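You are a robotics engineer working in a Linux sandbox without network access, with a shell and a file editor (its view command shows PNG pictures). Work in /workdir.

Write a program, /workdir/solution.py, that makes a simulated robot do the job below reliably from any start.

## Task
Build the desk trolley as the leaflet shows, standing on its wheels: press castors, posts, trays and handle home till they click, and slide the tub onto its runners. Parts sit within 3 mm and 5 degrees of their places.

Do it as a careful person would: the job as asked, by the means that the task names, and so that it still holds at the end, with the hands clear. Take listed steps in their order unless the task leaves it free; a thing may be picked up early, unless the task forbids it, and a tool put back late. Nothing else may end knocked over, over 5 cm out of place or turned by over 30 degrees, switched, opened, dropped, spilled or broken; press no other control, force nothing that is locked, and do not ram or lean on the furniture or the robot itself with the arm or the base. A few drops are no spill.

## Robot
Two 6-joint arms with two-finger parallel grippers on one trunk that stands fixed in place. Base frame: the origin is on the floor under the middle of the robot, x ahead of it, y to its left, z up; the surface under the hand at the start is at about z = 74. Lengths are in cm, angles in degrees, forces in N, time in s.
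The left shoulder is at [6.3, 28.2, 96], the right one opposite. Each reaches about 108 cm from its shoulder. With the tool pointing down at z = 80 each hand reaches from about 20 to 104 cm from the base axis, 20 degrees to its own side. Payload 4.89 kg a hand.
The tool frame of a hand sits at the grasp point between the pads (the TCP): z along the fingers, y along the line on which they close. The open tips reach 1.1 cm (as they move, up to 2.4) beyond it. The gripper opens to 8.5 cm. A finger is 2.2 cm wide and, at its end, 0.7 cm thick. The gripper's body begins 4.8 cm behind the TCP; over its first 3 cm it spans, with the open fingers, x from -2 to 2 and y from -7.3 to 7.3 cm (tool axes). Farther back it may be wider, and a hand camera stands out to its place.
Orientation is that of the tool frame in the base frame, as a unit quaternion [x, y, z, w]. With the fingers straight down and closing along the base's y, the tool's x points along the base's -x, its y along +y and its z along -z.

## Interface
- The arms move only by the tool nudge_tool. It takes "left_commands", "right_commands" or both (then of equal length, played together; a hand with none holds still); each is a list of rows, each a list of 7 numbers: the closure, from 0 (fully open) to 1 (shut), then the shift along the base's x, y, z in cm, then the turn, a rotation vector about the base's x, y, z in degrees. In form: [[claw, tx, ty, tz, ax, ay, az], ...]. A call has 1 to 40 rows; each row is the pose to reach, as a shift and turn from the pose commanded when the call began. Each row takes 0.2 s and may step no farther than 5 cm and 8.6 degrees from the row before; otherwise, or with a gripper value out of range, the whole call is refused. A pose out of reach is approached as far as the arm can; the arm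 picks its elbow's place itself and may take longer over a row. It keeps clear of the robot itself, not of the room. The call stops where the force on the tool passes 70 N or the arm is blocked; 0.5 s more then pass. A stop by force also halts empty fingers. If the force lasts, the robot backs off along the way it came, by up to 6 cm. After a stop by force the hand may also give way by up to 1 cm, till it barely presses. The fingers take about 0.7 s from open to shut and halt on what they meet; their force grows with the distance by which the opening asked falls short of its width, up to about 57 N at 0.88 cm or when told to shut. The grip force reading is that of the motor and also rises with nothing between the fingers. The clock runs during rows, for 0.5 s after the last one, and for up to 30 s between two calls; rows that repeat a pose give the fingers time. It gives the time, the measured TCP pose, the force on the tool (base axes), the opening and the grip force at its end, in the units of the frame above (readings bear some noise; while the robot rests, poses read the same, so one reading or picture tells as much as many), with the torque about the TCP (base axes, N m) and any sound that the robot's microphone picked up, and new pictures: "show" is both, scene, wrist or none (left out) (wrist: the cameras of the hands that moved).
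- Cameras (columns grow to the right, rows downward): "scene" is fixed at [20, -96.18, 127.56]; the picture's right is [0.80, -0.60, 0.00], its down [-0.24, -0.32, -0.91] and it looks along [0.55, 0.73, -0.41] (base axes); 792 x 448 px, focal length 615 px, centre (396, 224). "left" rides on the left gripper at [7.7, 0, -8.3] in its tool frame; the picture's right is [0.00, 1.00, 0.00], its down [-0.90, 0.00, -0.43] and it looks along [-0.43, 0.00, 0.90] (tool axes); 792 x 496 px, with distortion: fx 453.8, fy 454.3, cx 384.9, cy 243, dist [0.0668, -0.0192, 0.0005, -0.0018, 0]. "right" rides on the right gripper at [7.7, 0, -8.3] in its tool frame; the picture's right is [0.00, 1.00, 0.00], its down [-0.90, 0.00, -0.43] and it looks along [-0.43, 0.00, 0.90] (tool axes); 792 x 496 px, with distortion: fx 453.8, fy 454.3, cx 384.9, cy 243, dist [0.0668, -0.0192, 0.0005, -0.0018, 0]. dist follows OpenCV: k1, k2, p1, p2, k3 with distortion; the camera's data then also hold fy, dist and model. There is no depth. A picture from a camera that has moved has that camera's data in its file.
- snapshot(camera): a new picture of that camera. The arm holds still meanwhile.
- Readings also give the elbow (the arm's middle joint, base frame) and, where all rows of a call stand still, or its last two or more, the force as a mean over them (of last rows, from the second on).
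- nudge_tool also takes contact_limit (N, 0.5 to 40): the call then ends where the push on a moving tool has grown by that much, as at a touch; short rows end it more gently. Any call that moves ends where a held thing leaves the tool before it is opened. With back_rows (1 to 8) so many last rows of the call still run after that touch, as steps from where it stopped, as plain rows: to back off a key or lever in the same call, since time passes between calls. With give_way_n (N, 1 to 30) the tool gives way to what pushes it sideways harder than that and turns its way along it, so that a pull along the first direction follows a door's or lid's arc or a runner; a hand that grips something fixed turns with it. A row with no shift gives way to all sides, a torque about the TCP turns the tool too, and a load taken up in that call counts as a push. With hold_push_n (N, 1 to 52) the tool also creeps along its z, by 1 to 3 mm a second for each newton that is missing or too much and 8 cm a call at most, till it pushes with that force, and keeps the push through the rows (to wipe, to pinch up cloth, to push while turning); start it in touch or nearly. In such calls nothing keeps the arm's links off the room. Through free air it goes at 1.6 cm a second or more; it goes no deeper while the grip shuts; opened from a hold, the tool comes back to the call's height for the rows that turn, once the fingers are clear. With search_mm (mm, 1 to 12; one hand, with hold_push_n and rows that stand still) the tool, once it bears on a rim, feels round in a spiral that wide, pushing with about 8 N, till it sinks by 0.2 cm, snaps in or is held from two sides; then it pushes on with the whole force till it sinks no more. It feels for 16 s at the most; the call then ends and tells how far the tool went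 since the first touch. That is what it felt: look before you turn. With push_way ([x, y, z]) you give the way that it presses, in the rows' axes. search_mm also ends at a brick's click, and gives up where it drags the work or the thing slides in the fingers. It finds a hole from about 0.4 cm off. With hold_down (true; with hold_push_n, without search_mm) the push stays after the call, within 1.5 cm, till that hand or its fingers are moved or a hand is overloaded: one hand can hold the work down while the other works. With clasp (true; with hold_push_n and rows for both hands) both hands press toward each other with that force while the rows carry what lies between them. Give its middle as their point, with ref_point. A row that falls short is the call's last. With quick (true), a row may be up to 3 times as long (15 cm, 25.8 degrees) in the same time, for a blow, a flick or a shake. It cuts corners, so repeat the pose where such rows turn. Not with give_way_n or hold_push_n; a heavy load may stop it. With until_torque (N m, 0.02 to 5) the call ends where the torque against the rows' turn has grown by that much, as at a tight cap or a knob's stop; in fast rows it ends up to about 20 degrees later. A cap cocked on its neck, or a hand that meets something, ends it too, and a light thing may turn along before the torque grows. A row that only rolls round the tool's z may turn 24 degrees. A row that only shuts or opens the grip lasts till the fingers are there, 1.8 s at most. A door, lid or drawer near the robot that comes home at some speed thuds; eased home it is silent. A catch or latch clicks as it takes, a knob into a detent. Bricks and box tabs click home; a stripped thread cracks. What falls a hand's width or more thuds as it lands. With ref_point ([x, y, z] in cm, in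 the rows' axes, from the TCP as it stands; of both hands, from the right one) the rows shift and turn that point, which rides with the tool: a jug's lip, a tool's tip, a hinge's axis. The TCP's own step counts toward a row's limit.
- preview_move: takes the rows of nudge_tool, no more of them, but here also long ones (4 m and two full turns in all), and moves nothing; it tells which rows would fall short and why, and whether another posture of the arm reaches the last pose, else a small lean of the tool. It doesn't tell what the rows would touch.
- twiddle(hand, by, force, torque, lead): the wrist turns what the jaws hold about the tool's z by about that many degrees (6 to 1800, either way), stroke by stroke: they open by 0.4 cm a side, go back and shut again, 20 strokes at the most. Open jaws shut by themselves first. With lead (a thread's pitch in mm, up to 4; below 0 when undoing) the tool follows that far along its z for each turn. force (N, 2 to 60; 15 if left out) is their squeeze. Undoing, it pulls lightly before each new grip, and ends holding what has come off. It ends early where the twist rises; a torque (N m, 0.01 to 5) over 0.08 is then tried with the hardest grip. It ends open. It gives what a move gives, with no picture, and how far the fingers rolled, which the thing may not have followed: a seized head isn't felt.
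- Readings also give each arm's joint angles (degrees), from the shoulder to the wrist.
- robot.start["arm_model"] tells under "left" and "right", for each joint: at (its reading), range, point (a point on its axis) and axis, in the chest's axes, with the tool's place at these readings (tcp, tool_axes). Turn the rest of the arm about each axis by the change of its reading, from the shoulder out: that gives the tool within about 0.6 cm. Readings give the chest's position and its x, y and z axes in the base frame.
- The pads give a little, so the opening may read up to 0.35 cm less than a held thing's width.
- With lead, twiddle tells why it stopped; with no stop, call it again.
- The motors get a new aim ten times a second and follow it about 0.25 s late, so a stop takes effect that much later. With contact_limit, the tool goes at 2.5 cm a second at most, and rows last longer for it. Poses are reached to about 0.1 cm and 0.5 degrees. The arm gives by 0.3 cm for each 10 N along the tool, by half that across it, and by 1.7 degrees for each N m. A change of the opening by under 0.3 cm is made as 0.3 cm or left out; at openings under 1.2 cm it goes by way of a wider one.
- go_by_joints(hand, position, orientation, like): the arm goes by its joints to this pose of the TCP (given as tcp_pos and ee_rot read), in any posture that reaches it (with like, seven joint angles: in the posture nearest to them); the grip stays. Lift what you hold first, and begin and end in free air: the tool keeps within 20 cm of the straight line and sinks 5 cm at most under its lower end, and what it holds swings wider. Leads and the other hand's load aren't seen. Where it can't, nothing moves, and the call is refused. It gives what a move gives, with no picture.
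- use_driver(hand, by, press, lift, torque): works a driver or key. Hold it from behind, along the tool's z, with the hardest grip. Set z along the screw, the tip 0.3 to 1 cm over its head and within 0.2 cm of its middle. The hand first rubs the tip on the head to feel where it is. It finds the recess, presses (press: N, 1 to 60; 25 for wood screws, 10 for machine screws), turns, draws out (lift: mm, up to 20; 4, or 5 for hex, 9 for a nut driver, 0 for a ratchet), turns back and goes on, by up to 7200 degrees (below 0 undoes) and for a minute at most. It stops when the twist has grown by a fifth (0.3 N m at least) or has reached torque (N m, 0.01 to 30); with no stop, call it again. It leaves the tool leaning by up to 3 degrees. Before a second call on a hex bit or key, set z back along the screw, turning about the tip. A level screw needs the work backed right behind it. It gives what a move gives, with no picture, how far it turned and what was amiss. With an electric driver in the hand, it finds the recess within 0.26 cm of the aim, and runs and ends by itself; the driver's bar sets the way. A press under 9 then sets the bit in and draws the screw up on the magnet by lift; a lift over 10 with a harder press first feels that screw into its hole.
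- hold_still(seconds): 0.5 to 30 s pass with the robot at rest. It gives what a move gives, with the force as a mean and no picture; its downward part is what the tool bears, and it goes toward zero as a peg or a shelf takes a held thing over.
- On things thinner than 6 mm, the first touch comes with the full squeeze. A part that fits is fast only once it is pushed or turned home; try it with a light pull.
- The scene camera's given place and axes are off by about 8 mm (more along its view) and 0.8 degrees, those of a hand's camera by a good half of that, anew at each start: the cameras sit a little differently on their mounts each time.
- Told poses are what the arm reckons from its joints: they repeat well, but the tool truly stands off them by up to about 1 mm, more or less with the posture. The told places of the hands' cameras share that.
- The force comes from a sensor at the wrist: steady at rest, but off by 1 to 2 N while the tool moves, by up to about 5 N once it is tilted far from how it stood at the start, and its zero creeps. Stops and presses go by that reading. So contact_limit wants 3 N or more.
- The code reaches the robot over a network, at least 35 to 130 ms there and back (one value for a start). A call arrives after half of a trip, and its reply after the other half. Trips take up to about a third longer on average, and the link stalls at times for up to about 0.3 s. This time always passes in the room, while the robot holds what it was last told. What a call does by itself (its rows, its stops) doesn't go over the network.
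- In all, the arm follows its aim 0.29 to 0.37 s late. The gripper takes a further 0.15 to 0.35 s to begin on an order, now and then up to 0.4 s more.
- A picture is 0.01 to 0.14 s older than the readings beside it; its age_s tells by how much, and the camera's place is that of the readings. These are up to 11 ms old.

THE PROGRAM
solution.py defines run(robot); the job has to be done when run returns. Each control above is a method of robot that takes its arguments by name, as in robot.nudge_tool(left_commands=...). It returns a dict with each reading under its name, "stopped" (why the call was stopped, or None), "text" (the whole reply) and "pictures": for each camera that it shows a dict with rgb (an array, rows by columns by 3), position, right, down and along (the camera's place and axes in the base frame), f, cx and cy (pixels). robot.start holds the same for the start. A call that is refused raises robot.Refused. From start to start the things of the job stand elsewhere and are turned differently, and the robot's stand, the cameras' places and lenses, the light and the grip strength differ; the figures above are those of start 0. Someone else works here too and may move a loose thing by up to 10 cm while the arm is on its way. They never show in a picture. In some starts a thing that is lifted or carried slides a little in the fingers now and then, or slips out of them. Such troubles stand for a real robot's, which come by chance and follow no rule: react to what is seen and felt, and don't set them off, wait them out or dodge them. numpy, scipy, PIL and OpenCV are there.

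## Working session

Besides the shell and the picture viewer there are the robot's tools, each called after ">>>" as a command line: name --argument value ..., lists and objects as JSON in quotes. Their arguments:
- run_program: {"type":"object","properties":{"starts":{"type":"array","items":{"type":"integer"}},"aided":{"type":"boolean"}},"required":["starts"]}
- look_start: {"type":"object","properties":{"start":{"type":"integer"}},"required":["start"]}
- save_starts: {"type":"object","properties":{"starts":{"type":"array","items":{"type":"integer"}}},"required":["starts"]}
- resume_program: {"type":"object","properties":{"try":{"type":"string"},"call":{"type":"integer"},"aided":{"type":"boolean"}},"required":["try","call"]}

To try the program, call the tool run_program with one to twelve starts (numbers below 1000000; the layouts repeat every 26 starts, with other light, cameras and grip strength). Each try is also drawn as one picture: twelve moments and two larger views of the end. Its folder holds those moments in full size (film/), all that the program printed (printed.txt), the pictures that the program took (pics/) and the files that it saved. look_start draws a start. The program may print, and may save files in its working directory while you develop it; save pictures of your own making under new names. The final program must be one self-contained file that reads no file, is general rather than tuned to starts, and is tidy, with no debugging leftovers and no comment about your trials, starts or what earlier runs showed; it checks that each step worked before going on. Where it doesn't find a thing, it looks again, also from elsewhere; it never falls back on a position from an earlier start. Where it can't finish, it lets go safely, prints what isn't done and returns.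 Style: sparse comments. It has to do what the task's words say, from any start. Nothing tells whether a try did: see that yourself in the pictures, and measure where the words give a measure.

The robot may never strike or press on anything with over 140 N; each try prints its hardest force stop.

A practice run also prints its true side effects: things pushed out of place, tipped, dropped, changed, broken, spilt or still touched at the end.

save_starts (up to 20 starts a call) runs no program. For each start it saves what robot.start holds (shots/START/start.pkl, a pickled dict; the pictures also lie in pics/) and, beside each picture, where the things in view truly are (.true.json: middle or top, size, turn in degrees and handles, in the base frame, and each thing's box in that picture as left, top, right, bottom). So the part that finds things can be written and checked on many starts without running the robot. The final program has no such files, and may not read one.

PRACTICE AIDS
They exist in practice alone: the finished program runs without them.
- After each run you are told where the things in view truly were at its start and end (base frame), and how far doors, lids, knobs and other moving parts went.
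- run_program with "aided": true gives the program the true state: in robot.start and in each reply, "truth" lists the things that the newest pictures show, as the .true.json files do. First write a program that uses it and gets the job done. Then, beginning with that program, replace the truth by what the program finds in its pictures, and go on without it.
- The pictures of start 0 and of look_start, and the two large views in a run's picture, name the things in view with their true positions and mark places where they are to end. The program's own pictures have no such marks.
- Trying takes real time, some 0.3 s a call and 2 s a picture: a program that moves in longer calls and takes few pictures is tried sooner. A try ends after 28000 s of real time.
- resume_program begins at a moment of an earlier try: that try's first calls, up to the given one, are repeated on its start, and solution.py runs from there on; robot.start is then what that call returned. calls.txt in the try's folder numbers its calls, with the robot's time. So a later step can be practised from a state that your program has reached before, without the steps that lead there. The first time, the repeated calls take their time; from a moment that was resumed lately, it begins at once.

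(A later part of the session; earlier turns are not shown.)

```bash
cd /workdir; sed -n 294,414p src/j_job.py
```

```text
        """Unless it is held, the trolley tips under a hard push, or under any if a wheel has turned inward."""
        seats = [(0.0, flat(*corner[:2], tier * TIER + RIM, spin)) for spin in range(0, 360, 15)]
        post, seat = self.seated("post", seats) or (None, None)
        arm, seat = (self.whim and self.draw_out(post, seat), seat) if post else self.fetch("post", seats, POST_GRASPS)
        done = False
        if arm:
            post, goal = arm.load, self.insert(arm, seat)
            done = self.press(arm, np.inf if self.rolled else goal[2, 3] - 0.5, most=UNHELD)
            self.let_go(arm)
            post.T = self.trolley.T @ seat
        if not done:
            self.poke(post, POST * Z, grasps_away_from(seat))
        self.attach(post, seat)

    def leaning_posts(self):
        """The seats of the open posts whose tops stand off their places, each with how far."""
        seats = [self.deck @ pose(None, corner + RIM * Z) for corner in CORNERS]
        P = np.vstack([apply(self.trolley.T @ seat, [0 * Z, POST * Z]) for seat in seats])
        arm, views = self.nearer(self.trolley), []
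        for _ in range(3):
            views.append(self.watch(arm, P, self.trolley, [view.eye for view in views], (52, 64, 75), (29, 34)))
        self.find_trolley(views)
        below = Fit(self.without_posts, self.trolley.T, STANDING)
        posts = [Fit(SHAPES["post"], self.trolley.T @ seat, [0.03, 0.03, 0.05, 2, 2, 0.01]) for seat in seats]
        adjust(views, [below, *posts], ((8, False),) + CLOSE + FINE, loosened(views[1:]))
        leans = [apply(inv(below.T @ seat) @ post.T, POST * Z) * (1, 1, 0) for seat, post in zip(seats, posts)]
        return [(seat, lean) for seat, lean, post in zip(seats, leans, posts)
                if post.score > TRUSTED and np.linalg.norm(lean) > 0.14]

    def right_posts(self):
        """Posts have play in their sockets: draws the leaning ones upright, so that a tray fits over all four."""
        for _ in range(3):
            askew = self.leaning_posts()
            if not askew:
                break
            for seat, lean in askew:
                arm = self.point_at(self.trolley, apply(seat, POST * Z + lean), grasps_away_from(seat))
                self.bear_on(arm, 5)
                self.shift(arm, -self.trolley.T[:3, :3] @ lean)
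                self.bear_on(arm, 20)
                self.relax(arm)
                self.hands_off(arm)

    def mount_tray(self, name, tier):
        seats = both_ways(pose(None, tier * TIER * Z))
        if name == "top":
            seats = [(2.0 * ((self.trolley.T @ seat)[1, 0] > 0), seat) for _, seat in seats]
        if not self.seated(name, seats):
            for tray in self.parts(name):
                if room_for(tray, [tray.T], [self.trolley])[0] < 0 and self.any_grasp(tray):
                    self.clear_away(tray, self.trolley)
            self.right_posts()
        tray, seat = self.seated(name, seats) or self.lay_in(name, seats)
        self.poke(tray, FLOOR * Z)
        self.attach(tray, seat)

    def hold_for(self, arm, grasps, work, width):
        """A grasp on the trolley that keeps clear of the poses in which the other hand is going to work."""
        worker = self.other(arm)
        avoid = [thing for T in work for thing in worker.things(T, width)]
        clear = lambda arm, T: self.clearance(worker, work, arm.things(T, 0.7), width, anyway=True).min() > 0.5
        return self.choose(self.trolley, grasps, arms=[arm], extra=avoid, suits=clear)

    def steady(self, arm, grasps, work, width):
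        """Takes hold of the trolley for the other hand's work, and follows how that shifts it."""
        plan = self.hold_for(arm, grasps, work, width)
        if not plan:
            raise Trouble("the trolley can't be held")
        seen = lambda: adjust([self.look(arm)], [self.trolley.fit(LYING)], FINE,
                              others=bodies(self.things, self.trolley)).T
        measured = self.trolley.T
        self.approach(arm, self.trolley, plan.grasp, STANDING)
        self.trolley.T = before = seen()
        self.close(arm, self.trolley, plan.grasp)
        self.trolley.T = seen() @ inv(before) @ (measured if apart(measured, before)[0] < 0.6 else before)

    def mount_handle(self):
        seats = [(0.0, HANDLE_SEAT)]
        handle, seat = self.seated("handle", seats) or self.lay_in("handle", seats, BAR_GRASPS)
        outward = self.trolley.T[:3, 0]
        arm = self.left if outward[1] > 0 else self.right
        for inward in (0.4, 0.25, 0.55):
            plan = self.choose(handle, bar_grasps((0, 15), (10, 0, -10, 25), (0,), (1.0,)), arms=[arm])
            if not plan:
                break
            if not self.other(arm).grasp:
                self.steady(self.other(arm), END_GRASPS, [handle.T @ plan.grasp.T], 3.4)
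            self.seize(arm, handle, plan.grasp, [0.3, 0.3, 0.1, 2, 2, 1])
            self.unloaded, self.snapped = arm.force, False
            start = arm.aim
            done = self.press(arm, arm.T[2, 3] - 1.0, -Z - inward * outward)
            self.slide(arm, start)
            self.let_go(arm)
            if done:
                self.let_go(self.other(arm))
                return self.attach(handle, seat)
        raise Trouble("the handle didn't click home")

    def enter(self, arm, seat, out):
        """Slides the tub's flange into the runners, one corner ahead for more play; tells whether they bear it."""
        goal, axes = self.tool_for(arm, seat), self.trolley.T[:3, :3]
        square = shifted(goal, 7.2 * axes @ out)
        skew = swung(square, turn(Z, -5 * out[1]), apply(self.trolley.T, 6.6 * X + 6.2 * out))
        stops = [shifted(T, axes @ (x * X - depth * out)) for T, x, depth in
                 ((skew, -0.25, -1.1), (skew, -0.25, 0.55), (skew, 0.2, 0.55), (square, 0.2, 0.6), (square, 0, 1.2))]
        self.settle(arm, stops[0], 5)
        if not (all(self.slide(arm, T, 0.25, 4) for T in stops[1:]) and self.slide(arm, goal, 0.8, 8)):
            return False
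        self.pause()
        self.unloaded = arm.force
        for _ in range(5):
            self.shift(arm, -0.2 * Z)
            self.pause()
            if (arm.force - self.unloaded)[2] > 1.2:
                return self.slide(arm, shifted(goal, -0.3 * Z))
        self.slide(arm, goal)
        return False

    def hang_tub(self):
        """Slides the tub onto its runners as far as the fingers can hold it."""
        out = Y * -np.sign(self.trolley.T[0, 1])
```

```bash
cd /workdir; cat src/h_look.py
```

```text
# ---------------------------------------------------------------- taking stock

KIT = {"castor": 4, "post": 8, "shelf": 1, "top": 1, "handle": 1, "tub": 1}
SHAPES = {"castor": castor_shape(), "post": post_shape(), "shelf": tray_shape("shelf"), "top": tray_shape("top"),
          "handle": handle_shape(), "tub": tub_shape()}
SWIVEL = Shape().rod(0 * Z, (WHEELS_HIGH - STUB - 0.1) * Z, 2.4, 0, (0, 0))
STANDING = [0.5, 0.5, 0.08, 0.1, 0.1, 2]


def new_part(name, T=None):
    return Thing(name, SHAPES[name], T, (BLACK, GREY) if name == "castor" else (CREAM,))


def racked(thing):
    return thing.name == "post" and thing.T[2, 2] > 0.99 and abs(thing.T[2, 3] - TABLE - BLOCKS[0][2]) < 0.3


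class Looker(Mover):
    """Keeps track of the loose parts, and of the trolley, whose axes are those of its base."""

    def __init__(self, robot):
        super().__init__(robot)
        self.trolley = Thing("base", tray_shape("base"))
        self.wanted = dict(KIT)
        self.table = self.leaflet = None
        self.holders, self.wheel_seats = [], []
        self.scatter = 0.0
        self.calibrated = self.rolled = self.upset = False

    def parts(self, *names):
        return [thing for thing in self.things if thing.name in (names or KIT)]

    @property
    def upright(self):
        return self.trolley.T[2, 2] > 0

    @property
    def propped(self):
        return abs(self.trolley.T[2, 2]) < 0.997

    @property
    def deck(self):
        """The pose of the trolley's highest tray, in its axes."""
        return pose(None, TIER * (2 - self.wanted["shelf"] - self.wanted["top"]) * Z)

    def levelled(self, T):
        """The trolley's pose as it must be on the table: on its wheels, or on its rim."""
        level = flat(*T[:2, 3], TABLE + WHEELS_HIGH, heading(T[:3, 0]))
        return level if T[2, 2] > 0 else shifted(level, (RIM - WHEELS_HIGH) * Z) @ UPSIDE_DOWN

    def sweep(self):
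        """Pictures of the whole table from above; from a little elsewhere each further time."""
        views, scatter, self.scatter = [], self.scatter, 3.0
        for arm, ys in ((self.right, (-8, -32, -56)), (self.left, (-6, 14, 34))):
            self.park(self.other(arm))
            self.spread(arm, OPEN)
            for x, y, pitch in [(70, y, 4) for y in ys] + [(97, y, 24) for y in ys[::-1]]:
                point = (x, y, TABLE) + scatter * self.random.uniform(-1, 1, 3)
                poses = [self.drawn_in(arm, sighting(point, distance, 0.5 * arm.bearing(point), pitch))
                         for distance in (44, 49, 54)]
                free = self.clearance(arm, poses) > 1.5
                if free.any():
                    self.travel(arm, poses[int(free.argmax())])
                    views.append(self.look(arm))
        return views

    def circle(self, arm, point):
        """Pictures of one spot from many sides, with the hand rolled both ways."""
        views = []
        for distance, yaw, pitch, roll in ((30, 0, 15, 0), (29, 0, 20, 85), (27, 40, 42, 0), (23, 0, 40, 0),
                                           (27, -40, 42, 0), (29, 0, 20, -85), (25, 0, 0, 0)):
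            poses = [sighting(point, distance + back, arm.bearing(point) + yaw, pitch + more, roll)
                     for back in (0, 4, 8) for more in (0, 8, 16, 24)]
            free = self.clearance(arm, poses) > 1.5
            if free.any():
                self.travel(arm, poses[int(free.argmax())])
                views.append(self.look(arm))
        return views

    def calibrate(self):
        """Finds how the hand cameras sit on their mounts, from pictures of the trays."""
        room = Thing("room", Shape().box((45, -95, 60), (130, 70, 86), 0).box((90, -50, 60), (130, 35, 90), 0)
                     .box((96, -50, 60), (130, 35, 102), 0), np.eye(4))
        self.things, self.holders = [room], []
        for arm in self.arms:
            arm.camera = Camera()
        trays = [self.trolley, new_part("shelf"), new_part("top")]
        wide = self.sweep()
        found = find_trays(wide, trays, (), [0.6, 0.6, 0.8, 0.05, 0.05, 4], 1)
        if not found:
            raise Trouble("the three trays are not in view")
        for tray, fit in zip(trays, found):
            tray.T = resting(tray.shape, fit.T)
        room.reshape(Shape().box((45, -95, 60), (130, 70, 85), 0))
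        self.things = [room, find_table(wide)[1]]
        close = []
        for arm in (self.left, self.right):
            self.park(self.other(arm))
            close += self.circle(arm, self.trolley.middle)
        self.align_cameras(trays, wide, close)
        self.table, self.leaflet = find_table(wide)
        self.things = [self.table, self.leaflet, self.trolley]
        self.take_stock(wide + close)
        self.calibrated = True

    def align_cameras(self, trays, wide, close):
        mounts = [kind(arm.camera) for arm in self.arms for kind in (Mount, Offset)]
        fits = [tray.fit([1, 1, 0.02, 0.05, 0.05, 3]) for tray in trays]
        for fit, tray in zip(fits, trays):
            fit.views = wide + close if tray is self.trolley else best_views(wide, tray, 4)
        adjust(wide + close, fits, ((30, True), (22, True)) + COARSE + FINE[2:], mounts)
        for fit, tray in zip(fits, trays):
            tray.T = fit.T
        if fits[0].score < TRUSTED:
            raise Trouble("the cameras don't agree on the base")

    def find_trolley(self, views):
        """It stands or lies level, unless the base has dropped on something while it was being turned over."""
        trolley, bare = self.trolley, self.wanted["post"] == KIT["post"]
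        may_lean = self.upset and bare and not self.wanted["castor"]
        trolley.T = self.levelled(trolley.T)
        others = bodies(self.things, trolley)
        if confirm(views, trolley, STANDING, others, least=PLAIN if may_lean else TRUSTED):
            return
        sides = [np.eye(4)] * (not self.wanted["castor"]) + [UPSIDE_DOWN] * bare
        trays, body, fits = self.parts(*LARGE), trolley.core[trolley.core[:, 2] > 0][::2], []
        for side in sides:
            height = self.levelled(side)[2, 3] - TABLE + (2.2 + self.deck[2, 3]) * (side[2, 2] > 0)
            spots = [T @ side for T in find_rectangles(views, (20.9, 13.9), height, (CREAM,), 3, trays)]
            spots += search(views, trolley, body, trolley.middle[:2], 22, spun([side[:3, :3]], 5)[:36], (0,), 2,
                            trays, 0.6)
            for T in spots:
                poses = [self.levelled(T @ flat(0, 0, 0, yaw)) for yaw in (0, 180)]
                poses.sort(key=lambda T: apart(T, trolley.T)[1])
                fits.append(best_fit(views, trolley, poses[:2 - self.wanted["top"]], LYING, others))
        lying = [thing for thing in trays if thing.middle[2] < TABLE + 4]
        fits = [fit for fit in fits if room_for(trolley, [fit.T], lying)[0] > -0.9]
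        best = max(fits, key=lambda fit: fit.score - apart(fit.T, trolley.T)[0] / 100 + (fit.score > TRUSTED),
                   default=trolley.fit(LYING))
        if may_lean and best.score < PLAIN:
            tilted = fit_tumbled(views, trolley, best.T[:2, 3], self.holders + self.parts())
            if tilted.score > max(best.score, TRUSTED) + 0.1:
                best = tilted
        if best.score <= TRUSTED:
            raise Trouble("the trolley is not in view")
        trolley.T = best.T
        self.rolled |= self.upright

    def take_stock(self, views):
        """Checks the things that are known against the views, and seeks the parts that are missing."""
        there = lambda thing: thing.name != "castor" and confirm(views, thing, LYING, bodies(self.things, thing))
        stood, riders = self.trolley.T, []
        for thing in self.holders + self.parts():
            if not there(thing):
                self.things.remove(thing)
                riders += [thing] * bool(room_for(thing, [thing.T], [self.trolley])[0] < 0)
        self.holders = [thing for thing in self.holders if thing in self.things]
        self.find_trolley(views)
        for thing in riders:
            thing.T = self.trolley.T @ inv(stood) @ thing.T
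            if thing.name in KIT and there(thing):
                self.things.append(thing)
        missing = lambda name: self.wanted[name] - len(self.parts(name))
        known = lambda: self.things[1:]
        trays = [new_part(name) for name in ("shelf", "top") if missing(name)]
        for tray, fit in zip(trays, find_trays(views, trays, known()) if trays else ()):
            self.note(tray.name, fit)
        if missing("tub"):
            self.note("tub", find_tub(views, new_part("tub"), known()))
        for size in BLOCKS:
            if all(holder.size != size for holder in self.holders):
                found = find_block(views, size, known())
                self.holders += found
                self.things += found
                if found and size == BLOCKS[0]:
                    self.things += find_racked_posts(views, found[0], known())[:max(missing("post"), 0)]
        for corner in CORNERS:
            if missing("post") > 0 and self.upright:
                seat = self.trolley.T @ self.deck @ pose(None, corner + (RIM + 0.4) * Z)
                self.note("post", find_in_socket(views, new_part("post"), seat, known()))
        free = open_table(self.table, self.leaflet)
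        for name in ("handle", "post"):
            while missing(name) > 0 and self.note(name, find_slender(views, new_part(name), known(), free)):
                pass
        for tray in [new_part("shelf", self.trolley.T @ self.deck)] + self.parts(*LARGE):
            while missing("post") > 0 and self.note("post", find_inside(views, new_part("post"), tray, known())):
                pass
        for name in (*LARGE, "handle", "post"):
            if missing(name) > 0:
                self.seek(name, cream_spots(views, known(), free))
        if missing("castor") > 0:
            self.things += find_castors(views, known() + self.wheels(), free, missing("castor"))
        if missing("castor") > 0:
            self.seek("castor", dark_spots(views, known() + self.wheels(), free, 3))

    def seek(self, name, spots):
        """Looks from close by at spots that have the colour of a missing part."""
        for xy in spots:
            if len(self.parts(name)) < self.wanted[name]:
                R, shape = turn(Y, 0 if name in LARGE else 90), SHAPES[name]
                self.things.append(new_part(name, resting(shape, pose(R, (*xy, 0) - R @ shape.middle))))
                try:
                    self.examine(self.things[-1])
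                except Trouble:
                    self.things.pop()

    def wheels(self):
        return [Thing("wheel", SWIVEL, self.trolley.T @ seat, (BLACK, GREY)) for seat in self.wheel_seats]

    def note(self, name, fit):
        if fit and fit.score > TRUSTED:
            self.things.append(new_part(name, fit.T))
            return True

    def watch(self, arm, P, but=None, eyes=(), pitches=(38, 52, 64, 75), distances=(23, 29, 36)):
        """A picture with the points in sight, taken from another side than the eyes."""
        centre = P.mean(0)
        poses = np.array([sighting(centre, distance, arm.bearing(centre) + yaw, pitch)
                          for distance in distances for pitch in pitches for yaw in range(-105, 106, 15)])
        lenses = (poses @ LENS)[:, :3, 3]
        cost = arm.strain(poses) + np.linalg.norm(lenses - centre, axis=1) / 20
        cost += np.linalg.norm(poses[:, :3, 3] - arm.T[:3, 3], axis=1) / 80
        for eye in eyes:
            cost += 1.5 * (unit(lenses - centre) @ unit(eye - centre)) ** 2
        other = self.other(arm)
        things = self.around(arm, [] if other.grasp else [other])
        screens = [(inv(thing.T), thing) for thing in things if thing is not but and thing is not self.table]
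        queue = [(cost[k], False, k) for k in np.nonzero(np.isfinite(cost))[0]]
        heapq.heapify(queue)
        tries = 0
        while queue and tries < 6:
            value, judged, k = heapq.heappop(queue)
            if not judged:
                hidden = np.zeros(len(P), bool)
                for back, thing in screens:
                    eye, Q = apply(back, lenses[k]), apply(back, P)
                    if thing.crate.hides(eye, Q).any():
                        hidden |= thing.shape.hides(eye, Q)
                heapq.heappush(queue, (value + 3 * hidden.mean(), True, k))
            elif self.clearance(arm, poses[[k]], things, care=4)[0] > 3:
                tries += 1
                if self.route(arm, poses[k], things)[0]:
                    self.travel(arm, poses[k])
                    return self.look(arm)
        raise Trouble("there is no free place to look from")

    def nearer(self, thing):
        return min(self.arms, key=lambda arm: math.dist(arm.shoulder, thing.middle))

    def inspect(self, thing):
        """A closer look before a part is taken; a large one needs it only once something has gone wrong."""
        if not racked(thing) and (thing.name not in LARGE or self.upset):
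            self.examine(thing)

    def examine(self, thing):
        """Finds from close by how a part lies."""
        arm, views, P = self.nearer(thing), [], apply(thing.T, thing.core[::1 + len(thing.core) // 40])
        distances = (19, 24, 31) if thing.name == "castor" else (36, 42) if thing.name in LARGE else (23, 29, 36)
        for pitches in ((10, 25, 40), (45, 58), (45, 58)):
            views.append(self.watch(arm, P, thing, [view.eye for view in views], pitches, distances))
        rest = [other for other in self.things[1:] if other is not thing]
        if thing.name == "castor":
            return self.inspect_castors(views, thing)
        if thing.name in LARGE:
            thing.T = fit_fallen(views, thing, rest).T
        if not confirm(views, thing, LOOSE, bodies(rest)):
            thing.T = fit_loose(views, thing, thing.middle[:2], rest).T
            if not confirm(views, thing, LOOSE, bodies(rest), FINE):
                raise Trouble(f"the {thing.name} is not where it was")
        if thing.name == "post" and thing.T[2, 2] < 0.99:
            thing.T = pose(frame(thing.T[:3, 2], np.cross(Z, thing.T[:3, 2])), thing.T[:3, 3])

    def inspect_castors(self, views, first):
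        """Finds a castor afresh, and with it those that lie close by."""
        off = lambda castor, spot=first.middle: math.dist(castor.middle, spot)
        near = sorted((castor for castor in self.parts("castor") if off(castor) < 6), key=off)
        known = [thing for thing in self.things[1:] if thing not in near] + self.wheels()
        free = open_table(self.table, self.leaflet) & (np.linalg.norm(PLAN - first.middle[:2], axis=2) < 7)
        found = find_castors(views, known, free, len(near))
        if not found:
            raise Trouble("the castor is not where it was")
        unseen = sorted(near, key=lambda old: min(off(new, old.middle) for new in found))[len(found):]
        for old, new in zip([castor for castor in near if castor not in unseen], sorted(found, key=off)):
            old.T = new.T
        if first in unseen:
            raise Trouble("the castor is not where it was")

    def locate_trolley(self, arm):
        corners = apply(self.levelled(self.trolley.T), CORNERS)
        self.find_trolley([self.watch(arm, corners, self.trolley, pitches=(15, 28, 40), distances=(29, 34, 40))])
```

```bash
cd /workdir; cut -c1-220 runs/089_start438/log.txt | head -150; cat dev/rec.py
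```

```text
[355 p0 1s] == step 5 wall 13
[355 p0 1s] recover
[383 p12 13s]    take_stock -> base(69.38 -21.23 81.49 y-117.1 t99.7) shelf(85.56 21.57 74.02 y116.8 t0.1) top(91.88 -54.36 75.12 y82.9 t0.1) tub(66.38 -62.23 74.05 y28.4 t0.0) handle(76.01 0.29 75.94 y-85.9 t0.3) 3 8
[383 p12 13s] turn_over
[383 p12 13s] free_base
[383 p12 13s] carry_base  
[390 p13 13s]    approach -> left base(69.46 -21.12 81.45 y-117.0 t99.7) G(w2.5 o4.6 c0.20) tool (67.24 -20.29 87.66 y-114.7 t164.5) pics [12] scores [0.79]
[392 p13 13s]    close -> 2.52
[399 p14 15s]    find_in_hand -> (65.53 -18.09 88.86 y90.1 t0.7) was base(65.64 -18.23 89.06 y89.9 t0.2) pics [13] scores [0.57]
[399 p14 15s] set_down left (65.60 -18.23 79.08 y90.0 t0.0)
[401 p14 15s]    relax (59.08 -17.98 80.14 y78.0 t90.0) [-3.   0.2 -7.2] False
[408 p15 18s]    locate_trolley -> base(57.90 -19.13 81.25 y99.1 t90.4) pics [14] scores [0.62]
[408 p15 18s] free_base
[408 p15 18s] carry_base  
[414 p16 19s]    approach -> left base(57.93 -19.06 81.14 y98.9 t90.5) G(w2.5 o4.6 c0.00) tool (59.28 -18.84 87.65 y99.0 t179.3) pics [15] scores [0.86]
[416 p16 19s]    close -> 2.52
[421 p17 19s]    find_in_hand -> (65.44 -16.10 88.84 y79.9 t0.3) was base(65.55 -16.13 89.05 y79.9 t0.1) pics [16] scores [0.57]
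[421 p17 19s] set_down left (65.60 -16.13 79.08 y80.0 t0.0)
[423 p17 19s]    relax (59.22 -14.99 80.06 y79.8 t89.9) [-3.4 -0.4 -6.9] False
[429 p18 22s]    locate_trolley -> base(59.20 -15.84 81.48 y-96.6 t101.5) pics [17] scores [0.49]
[429 p18 22s] free_base
[429 p18 22s] carry_base  
[436 p19 23s]    approach -> left base(59.25 -15.65 81.42 y-96.9 t101.6) G(w2.5 o4.6 c0.00) tool (56.69 -15.35 87.52 y-97.1 t168.6) pics [18] scores [0.87]
[438 p19 23s]    close -> 2.52
[445 p20 24s]    find_in_hand -> (65.56 -15.69 89.04 y80.3 t0.9) was base(65.59 -15.90 89.11 y80.2 t0.2) pics [19] scores [0.9]
[445 p20 24s] set_down left (65.60 -15.84 79.08 y80.0 t0.0)
[447 p20 24s]    STOP row 12 (left hand): touch; the  [59.22, -14.66, 80.34] [-2.5, 0.8, -4.6]
[447 p20 24s]    relax (59.21 -14.70 80.46 y79.9 t89.9) [-2.5  0.8 -4.6] False
[453 p21 24s]    locate_trolley -> base(65.45 -15.69 79.11 y80.4 t0.0) pics [20] scores [0.85]
[453 p21 24s] move_trolley
[453 p21 24s] carry_base  
[459 p22 24s]    approach -> left base(65.44 -15.72 79.11 y80.4 t0.4) G(w0.6 o3.0 c0.29) tool (59.08 -14.48 82.63 y-99.6 t174.9) pics [21] scores [0.79]
[461 p22 24s]    close -> 0.63
[462 p22 24s] set_down left (73.60 -15.69 79.08 y90.0 t0.0)
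[465 p22 28s]    STOP row 12 (left hand): touch; the  [67.15, -15.58, 82.54] [-0.8, 0.1, -0.6]
[465 p22 28s]    relax (67.14 -15.62 82.66 y-89.9 t175.1) [-0.8  0.1 -0.6] False
[471 p23 29s]    locate_trolley -> base(73.72 -15.75 79.11 y90.1 t0.1) pics [22] scores [0.86]
[471 p23 29s] == step 6 wall 219
[471 p23 29s] mount_post [-9.2 -5.7  0. ] 0
[479 p24 29s]    approach -> right post(68.20 13.54 75.79 y-1.6 t0.3) G(w2.0 o3.6 c0.17) tool (68.27 13.52 83.20 y-136.2 t160.2) pics [23] scores [0.79]
[481 p24 29s]    close -> 2.01
[489 p26 30s]    measure -> post(79.47 -25.07 85.11 y-44.2 t0.1) base(73.67 -15.76 79.20 y90.1 t0.1) hold [2.46 0.   6.93]  pics [24, 25] scores [0.73, 0.82]
[493 p26 30s]    dip [-0.    0.    0.72] [ 0.  -0.3  8.1]
[493 p26 30s]    insert -> [-0.    0.    0.72] [ 0.  -0.3  8.1] tool (79.37 -24.90 89.86 y179.9 t160.1)
[497 p26 30s]    heard: snap
[497 p26 30s]    relax (79.41 -24.88 89.05 y179.8 t159.7) [ 0.5  0.  18.2] True
[500 p26 30s] == step 7 wall 259
[500 p26 30s] end
import pickle, time, traceback
MAXCALL=MAXSTEP=1e9; WATCH=(); VERBOSE=JOINTS=0; SEEN=set(); PICS=[]; LOG=open('log.txt','w'); CALLS=[0]; BIN=open('pics.bin','wb')
def P4(T): return '(%.2f %.2f %.2f y%.1f t%.1f)'%(*T[:3,3],heading(T[:3,0]),angle(T[:3,2],Z))
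def log(*a): print(f'[{CALLS[0]} p{len(PICS)} {time.process_time():.0f}s]',*a,file=LOG,flush=True)
class Done(BaseException): pass
T0=time.time()
class Spy:
    def __init__(s,r): s.r=r; s.start=r.start; s.Refused=r.Refused
    def __getattr__(s,k):
        f=getattr(s.r,k)
        def g(**kw):
            if CALLS[0]>=MAXCALL: raise Done
            CALLS[0]+=1; r=f(**kw); s.last=r
            if VERBOSE and k!='snapshot': log(k,{a:(len(v),np.round(v[-1],1).tolist()) if 'comm' in a else v for a,v in kw.items()},r['text'][:VERBOSE].replace('\n',' | '))
            for h,sd in (('left',1),('right',-1)):
                if h+'_commands' in kw:
                    qr=np.delete(np.array(r[h+'_joint angles']),2); qm=joints(sd,[pose(Rotation.from_quat(r[h+'_ee_rot']).as_matrix(),r[h+'_tcp_pos'])])[0]
                    if np.abs(qr-qm).max()>6 or JOINTS: log('   JOINTS',h,qr.round(0),'model',qm.round(0),np.round(r[h+'_tcp_pos'],1),len(kw[h+'_commands']),'t',r['t'],r['text'].split('\n')[0][:150]*(not r['text'].startswith('t:')))
            if r.get('stopped'): h='left' if 'left_commands' in kw else 'right'; log('   STOP',r['stopped'].replace('stopped in ','').replace('the force on the tool changed by as much as was asked','touch')[:31],r[h+'_tcp_pos'],r[h+'_ft_force'])
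            for l in r['text'].split('\n'):
                if 'out of reach' in l: h='left' if 'left_commands' in kw else 'right'; log('   TEXT',l.replace('out of reach, approached as far as the arm can','')[:200],r[h+'_tcp_pos'],r[h+'_joint angles'])
            for l in r['text'].split('\n'):
                if l.startswith('heard'): log('  ',l)
            return r
        return g
_look=Mover.look
def look(self,arm):
    v=_look(self,arm); p=dict(self.robot.last['pictures'][arm.name]); b=cv2.imencode('.png',p['rgb'],[cv2.IMWRITE_PNG_COMPRESSION,1])[1]; p['rgb']=(BIN.tell(),b.size); BIN.write(b.tobytes()); BIN.flush()
    v.n=len(PICS)
    if WATCH:
        tr=self.robot.last.get('truth') or []
        log('     truth',arm.name,[(t['name'][:12],t.get('centre'),t.get('yaw'),t.get('tilt')) for t in tr if any(w in t['name'] for w in WATCH)])
    PICS.append(dict(pic=p,cam=arm.name,T={a.name:a.T for a in self.arms},w={a.name:a.width for a in self.arms},err=arm.camera.error,off=arm.camera.offset,cast=arm.camera.cast,things=[(t.name,t.T) for t in self.things],wanted=dict(self.wanted),call=CALLS[0],fits=[])); return v
Mover.look=look
_adjust=adjust
def adjust(views,fits,*a,**k):
    r=_adjust(views,fits,*a,**k); LAST[:]=[views,fits]; return r
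LAST=[[],[]]
_refit=refit; _register=register
def refit(views,*a,**k):
    r=_refit(views,*a,**k); LAST[:]=[views,[r]]; return r
def register(views,*a,**k):
    r=_register(views,*a,**k); LAST[:]=[views,r]; return r
def keep():
    for v in LAST[0]: PICS[v.n]['fits']+=[(f.shape.__dict__,f.T,f.score) for f in LAST[1]]
    return 'pics',[v.n for v in LAST[0]],'scores',[round(float(f.score),2) for f in LAST[1]]
def show(x):
    if isinstance(x,Arm): return x.name
    if isinstance(x,Thing): return x.name+(P4(x.T) if x.T is not None else '')
    if isinstance(x,np.ndarray): return P4(x) if x.shape==(4,4) else str(x.round(2)) if x.size<5 else ''
    if isinstance(x,Grasp): return f'G(w{x.width:.1f} o{x.opening} c{x.cost:.2f})'
    if isinstance(x,Plan): return f'Plan({x.cost:.2f} {x.arm.name} {show(x.grasp)})'
    if isinstance(x,(str,int,bool,float,type(None),np.bool_)): return str(x)
    return ''
def traced(name,after=None,before=True):
    f=getattr(Builder,name)
    def g(self,*a,**k):
        if before: log(name,*map(show,a))
        try: r=f(self,*a,**k)
        except Trouble as t:
            if not getattr(t,'told',0): t.told=1; log('!!',name,t,*(keep() if LAST else ()))
            raise
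        if after: log('  ',name,'->',*after(self,r,*a))
        return r
    setattr(Builder,name,g)
for n in 'mount_castor mount_post mount_tray mount_handle hang_tub push_tub turn_over carry_base move_trolley coax rub clear_way drag make_room clear_away recover put_aside hand_over free_base steady draw_out poke set_down fetch persist'.split(): traced(n,before=n not in('fetch','persist'))
traced('take_stock',lambda s,r,*a:[show(t) for t in s.things[2:] if t.name!='holder' and not (t.name=='post' and t.T[2,2]>0.99)]+[len(s.holders),len(s.parts('post'))],False)
traced('steady',lambda s,r,*a:[show(s.trolley),*keep()],False)
traced('examine',lambda s,r,t:[show(t),*keep()],False)
traced('approach',lambda s,r,arm,t,g,sp:[arm.name,show(t),show(g),'tool',P4(arm.T),*keep()],False)
traced('close',lambda s,r,arm,*a:[arm.width],False)
traced('measure',lambda s,r,arm,*a:[show(arm.load),show(s.trolley),'hold',np.round(arm.hold[:3,3],2),'swing %.1f'%arm.swing if arm.grasp.swings else '',*keep()],False)
traced('seen_hold',lambda s,r,arm:[P4(arm.T@r),P4(inv(arm.hold)@r),np.round(turn_vector(r[:3,:3]@arm.hold[:3,:3].T),2),*keep()],False)
traced('enter',lambda s,r,*a:[r],False)
traced('leaning_posts',lambda s,r:[*[(apply(inv(LAST[1][0].T)@f.T,POST*Z)-c-(s.deck[2,3]+RIM+POST)*Z).round(2) for c,f in zip(CORNERS,LAST[1][1:])],len(r),show(s.trolley),*keep()],False)
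traced('bear_on',lambda s,r,arm,f:[P4(arm.T),(arm.force-s.unloaded).round(1)],False)
traced('lay_in',lambda s,r,*a:[P4(inv(s.trolley.T@r[1])@r[0].T),*keep()],False)
traced('locate_tub',lambda s,r,*a:[P4(inv(s.trolley.T@TUB_HOME)@s.tub.T),show(s.trolley),*keep()],False)
traced('locate_trolley',lambda s,r,*a:[show(s.trolley),*keep()],False)
traced('insert',lambda s,r,arm,*a:[(arm.T[:3,3]-r[:3,3]).round(2),(arm.force-s.unloaded).round(1),'tool',P4(arm.T)],False)
_follow=Builder.follow
def follow(self,arm,poses,**k):
    r=_follow(self,arm,poses,**k)
    if k.get('contact_limit')==20: log('   dip',(arm.T[:3,3]-poses[-1][:3,3]+(0,0,.3 if arm.load.name=='post' else .65)).round(2),(arm.force-self.unloaded).round(1))
    return r
Builder.follow=follow
_relax=Builder.relax
def relax(self,arm):
    log('   relax',P4(arm.T),(arm.force-getattr(self,'unloaded',0)).round(1),self.snapped); _relax(self,arm)
Builder.relax=relax
_travel=Builder.travel
def travel(self,arm,goal,*a):
    A=arm.aim
    try: _travel(self,arm,goal,*a)
    except Trouble: log('   travel',arm.name,P4(A),'->',P4(goal),self.clearance(arm,[A,goal]).round(2),'other',P4(self.other(arm).T)); STATES['t%d'%CALLS[0]]=dump(self),goal; raise
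    if apart(arm.T,goal)[0]>0.3 or apart(arm.T,goal)[1]>1.5: log('   SHORT',arm.name,P4(A),'->',P4(goal),'at',P4(arm.T),'other',P4(self.other(arm).T))
Builder.travel=travel
STATES={}; STEP=[0]; RESUME=None
def dump(s):
    return dict(bare=dict(s.without_posts.__dict__),offs=[a.camera.offset for a in s.arms],more=dict(wheel_seats=list(s.wheel_seats),tub_off=s.tub_off,rolled=s.rolled),grasps=[a.grasp and a.grasp.__dict__.copy() for a in s.arms],step=STEP[0],wanted=dict(s.wanted),things=[{k:(dict(v.__dict__) if k=='shape' else v) for k,v in t.__dict__.items() if k!='crate'} for t in s.things],
                arms=[(a.camera.error,a.camera.cast,a.claw,a.T,a.width) for a in s.arms])
def restore(s,d):
    s.wanted=dict(d['wanted']); s.things=[]
    for t in d['things']:
        sh=Shape(); sh.__dict__.update(t['shape']); sh.tubes=[k if len(k)==6 else (*k,np.zeros(3)) for k in sh.tubes]; th=Thing(t['name'],sh); th.__dict__.update({k:v for k,v in t.items() if k!='shape'}); s.things.append(th)
        if th.name in SHAPES: th.reshape(SHAPES[th.name])
    s.table,s.leaflet,s.trolley=s.things[:3]; s.holders=s.parts('holder'); s.__dict__.update(d.get('more',{})); s.tub=(s.parts('hanging tub') or [None])[0]
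    if 'bare' in d: s.without_posts=Shape(); s.without_posts.__dict__.update(d['bare'])
    for a,o in zip(s.arms,d.get('offs',[])): a.camera.offset=o
    for a,g in zip(s.arms,d.get('grasps',[])): a.grasp=g and Grasp(g['T'],g['width'],g['opening'])
    for a,(e,c,claw,T,w) in zip(s.arms,d['arms']): a.camera.error,a.camera.cast,a.claw,a.T,a.aim,a.width=e,c,claw,T,T,w
_persist=Builder.persist; _calibrate=Builder.calibrate; SKIP=[0]
def persist(self,step,*a):
    if step==self.calibrate: return _persist(self,step)
    STEP[0]+=1
    if STEP[0]<SKIP[0]: return
    STATES[CALLS[0]]=dump(self); log('== step',STEP[0],'wall %.0f'%(time.time()-T0))
    if STEP[0]>MAXSTEP: raise Done
    return _persist(self,step,*a)
def calibrate(self):
    if not RESUME: return _calibrate(self)
    d=pickle.load(open(f'/workdir/runs/{RESUME[0]}/states.pkl','rb'))[RESUME[1]]; restore(self,d); self.scatter=3.0; self.calibrated=True; SKIP[0]=d['step']; CALLS[0]=RESUME[1]
Builder.persist=persist; Builder.calibrate=calibrate
_run=run
def run(robot):
    if 'left_tcp_pos' not in robot.start: robot.start=robot.hold_still(seconds=0.5)
    try: _run(Spy(robot))
    except Done: pass
    except Exception: log(traceback.format_exc()); print(traceback.format_exc()[-600:])
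    finally: log('end'); pickle.dump(PICS,open('pics.pkl','wb')); pickle.dump(STATES,open('states.pkl','wb'))
traced('find_in_hand',lambda s,r,arm:[P4(r),'was',show(s.trolley),*keep()],False)
```

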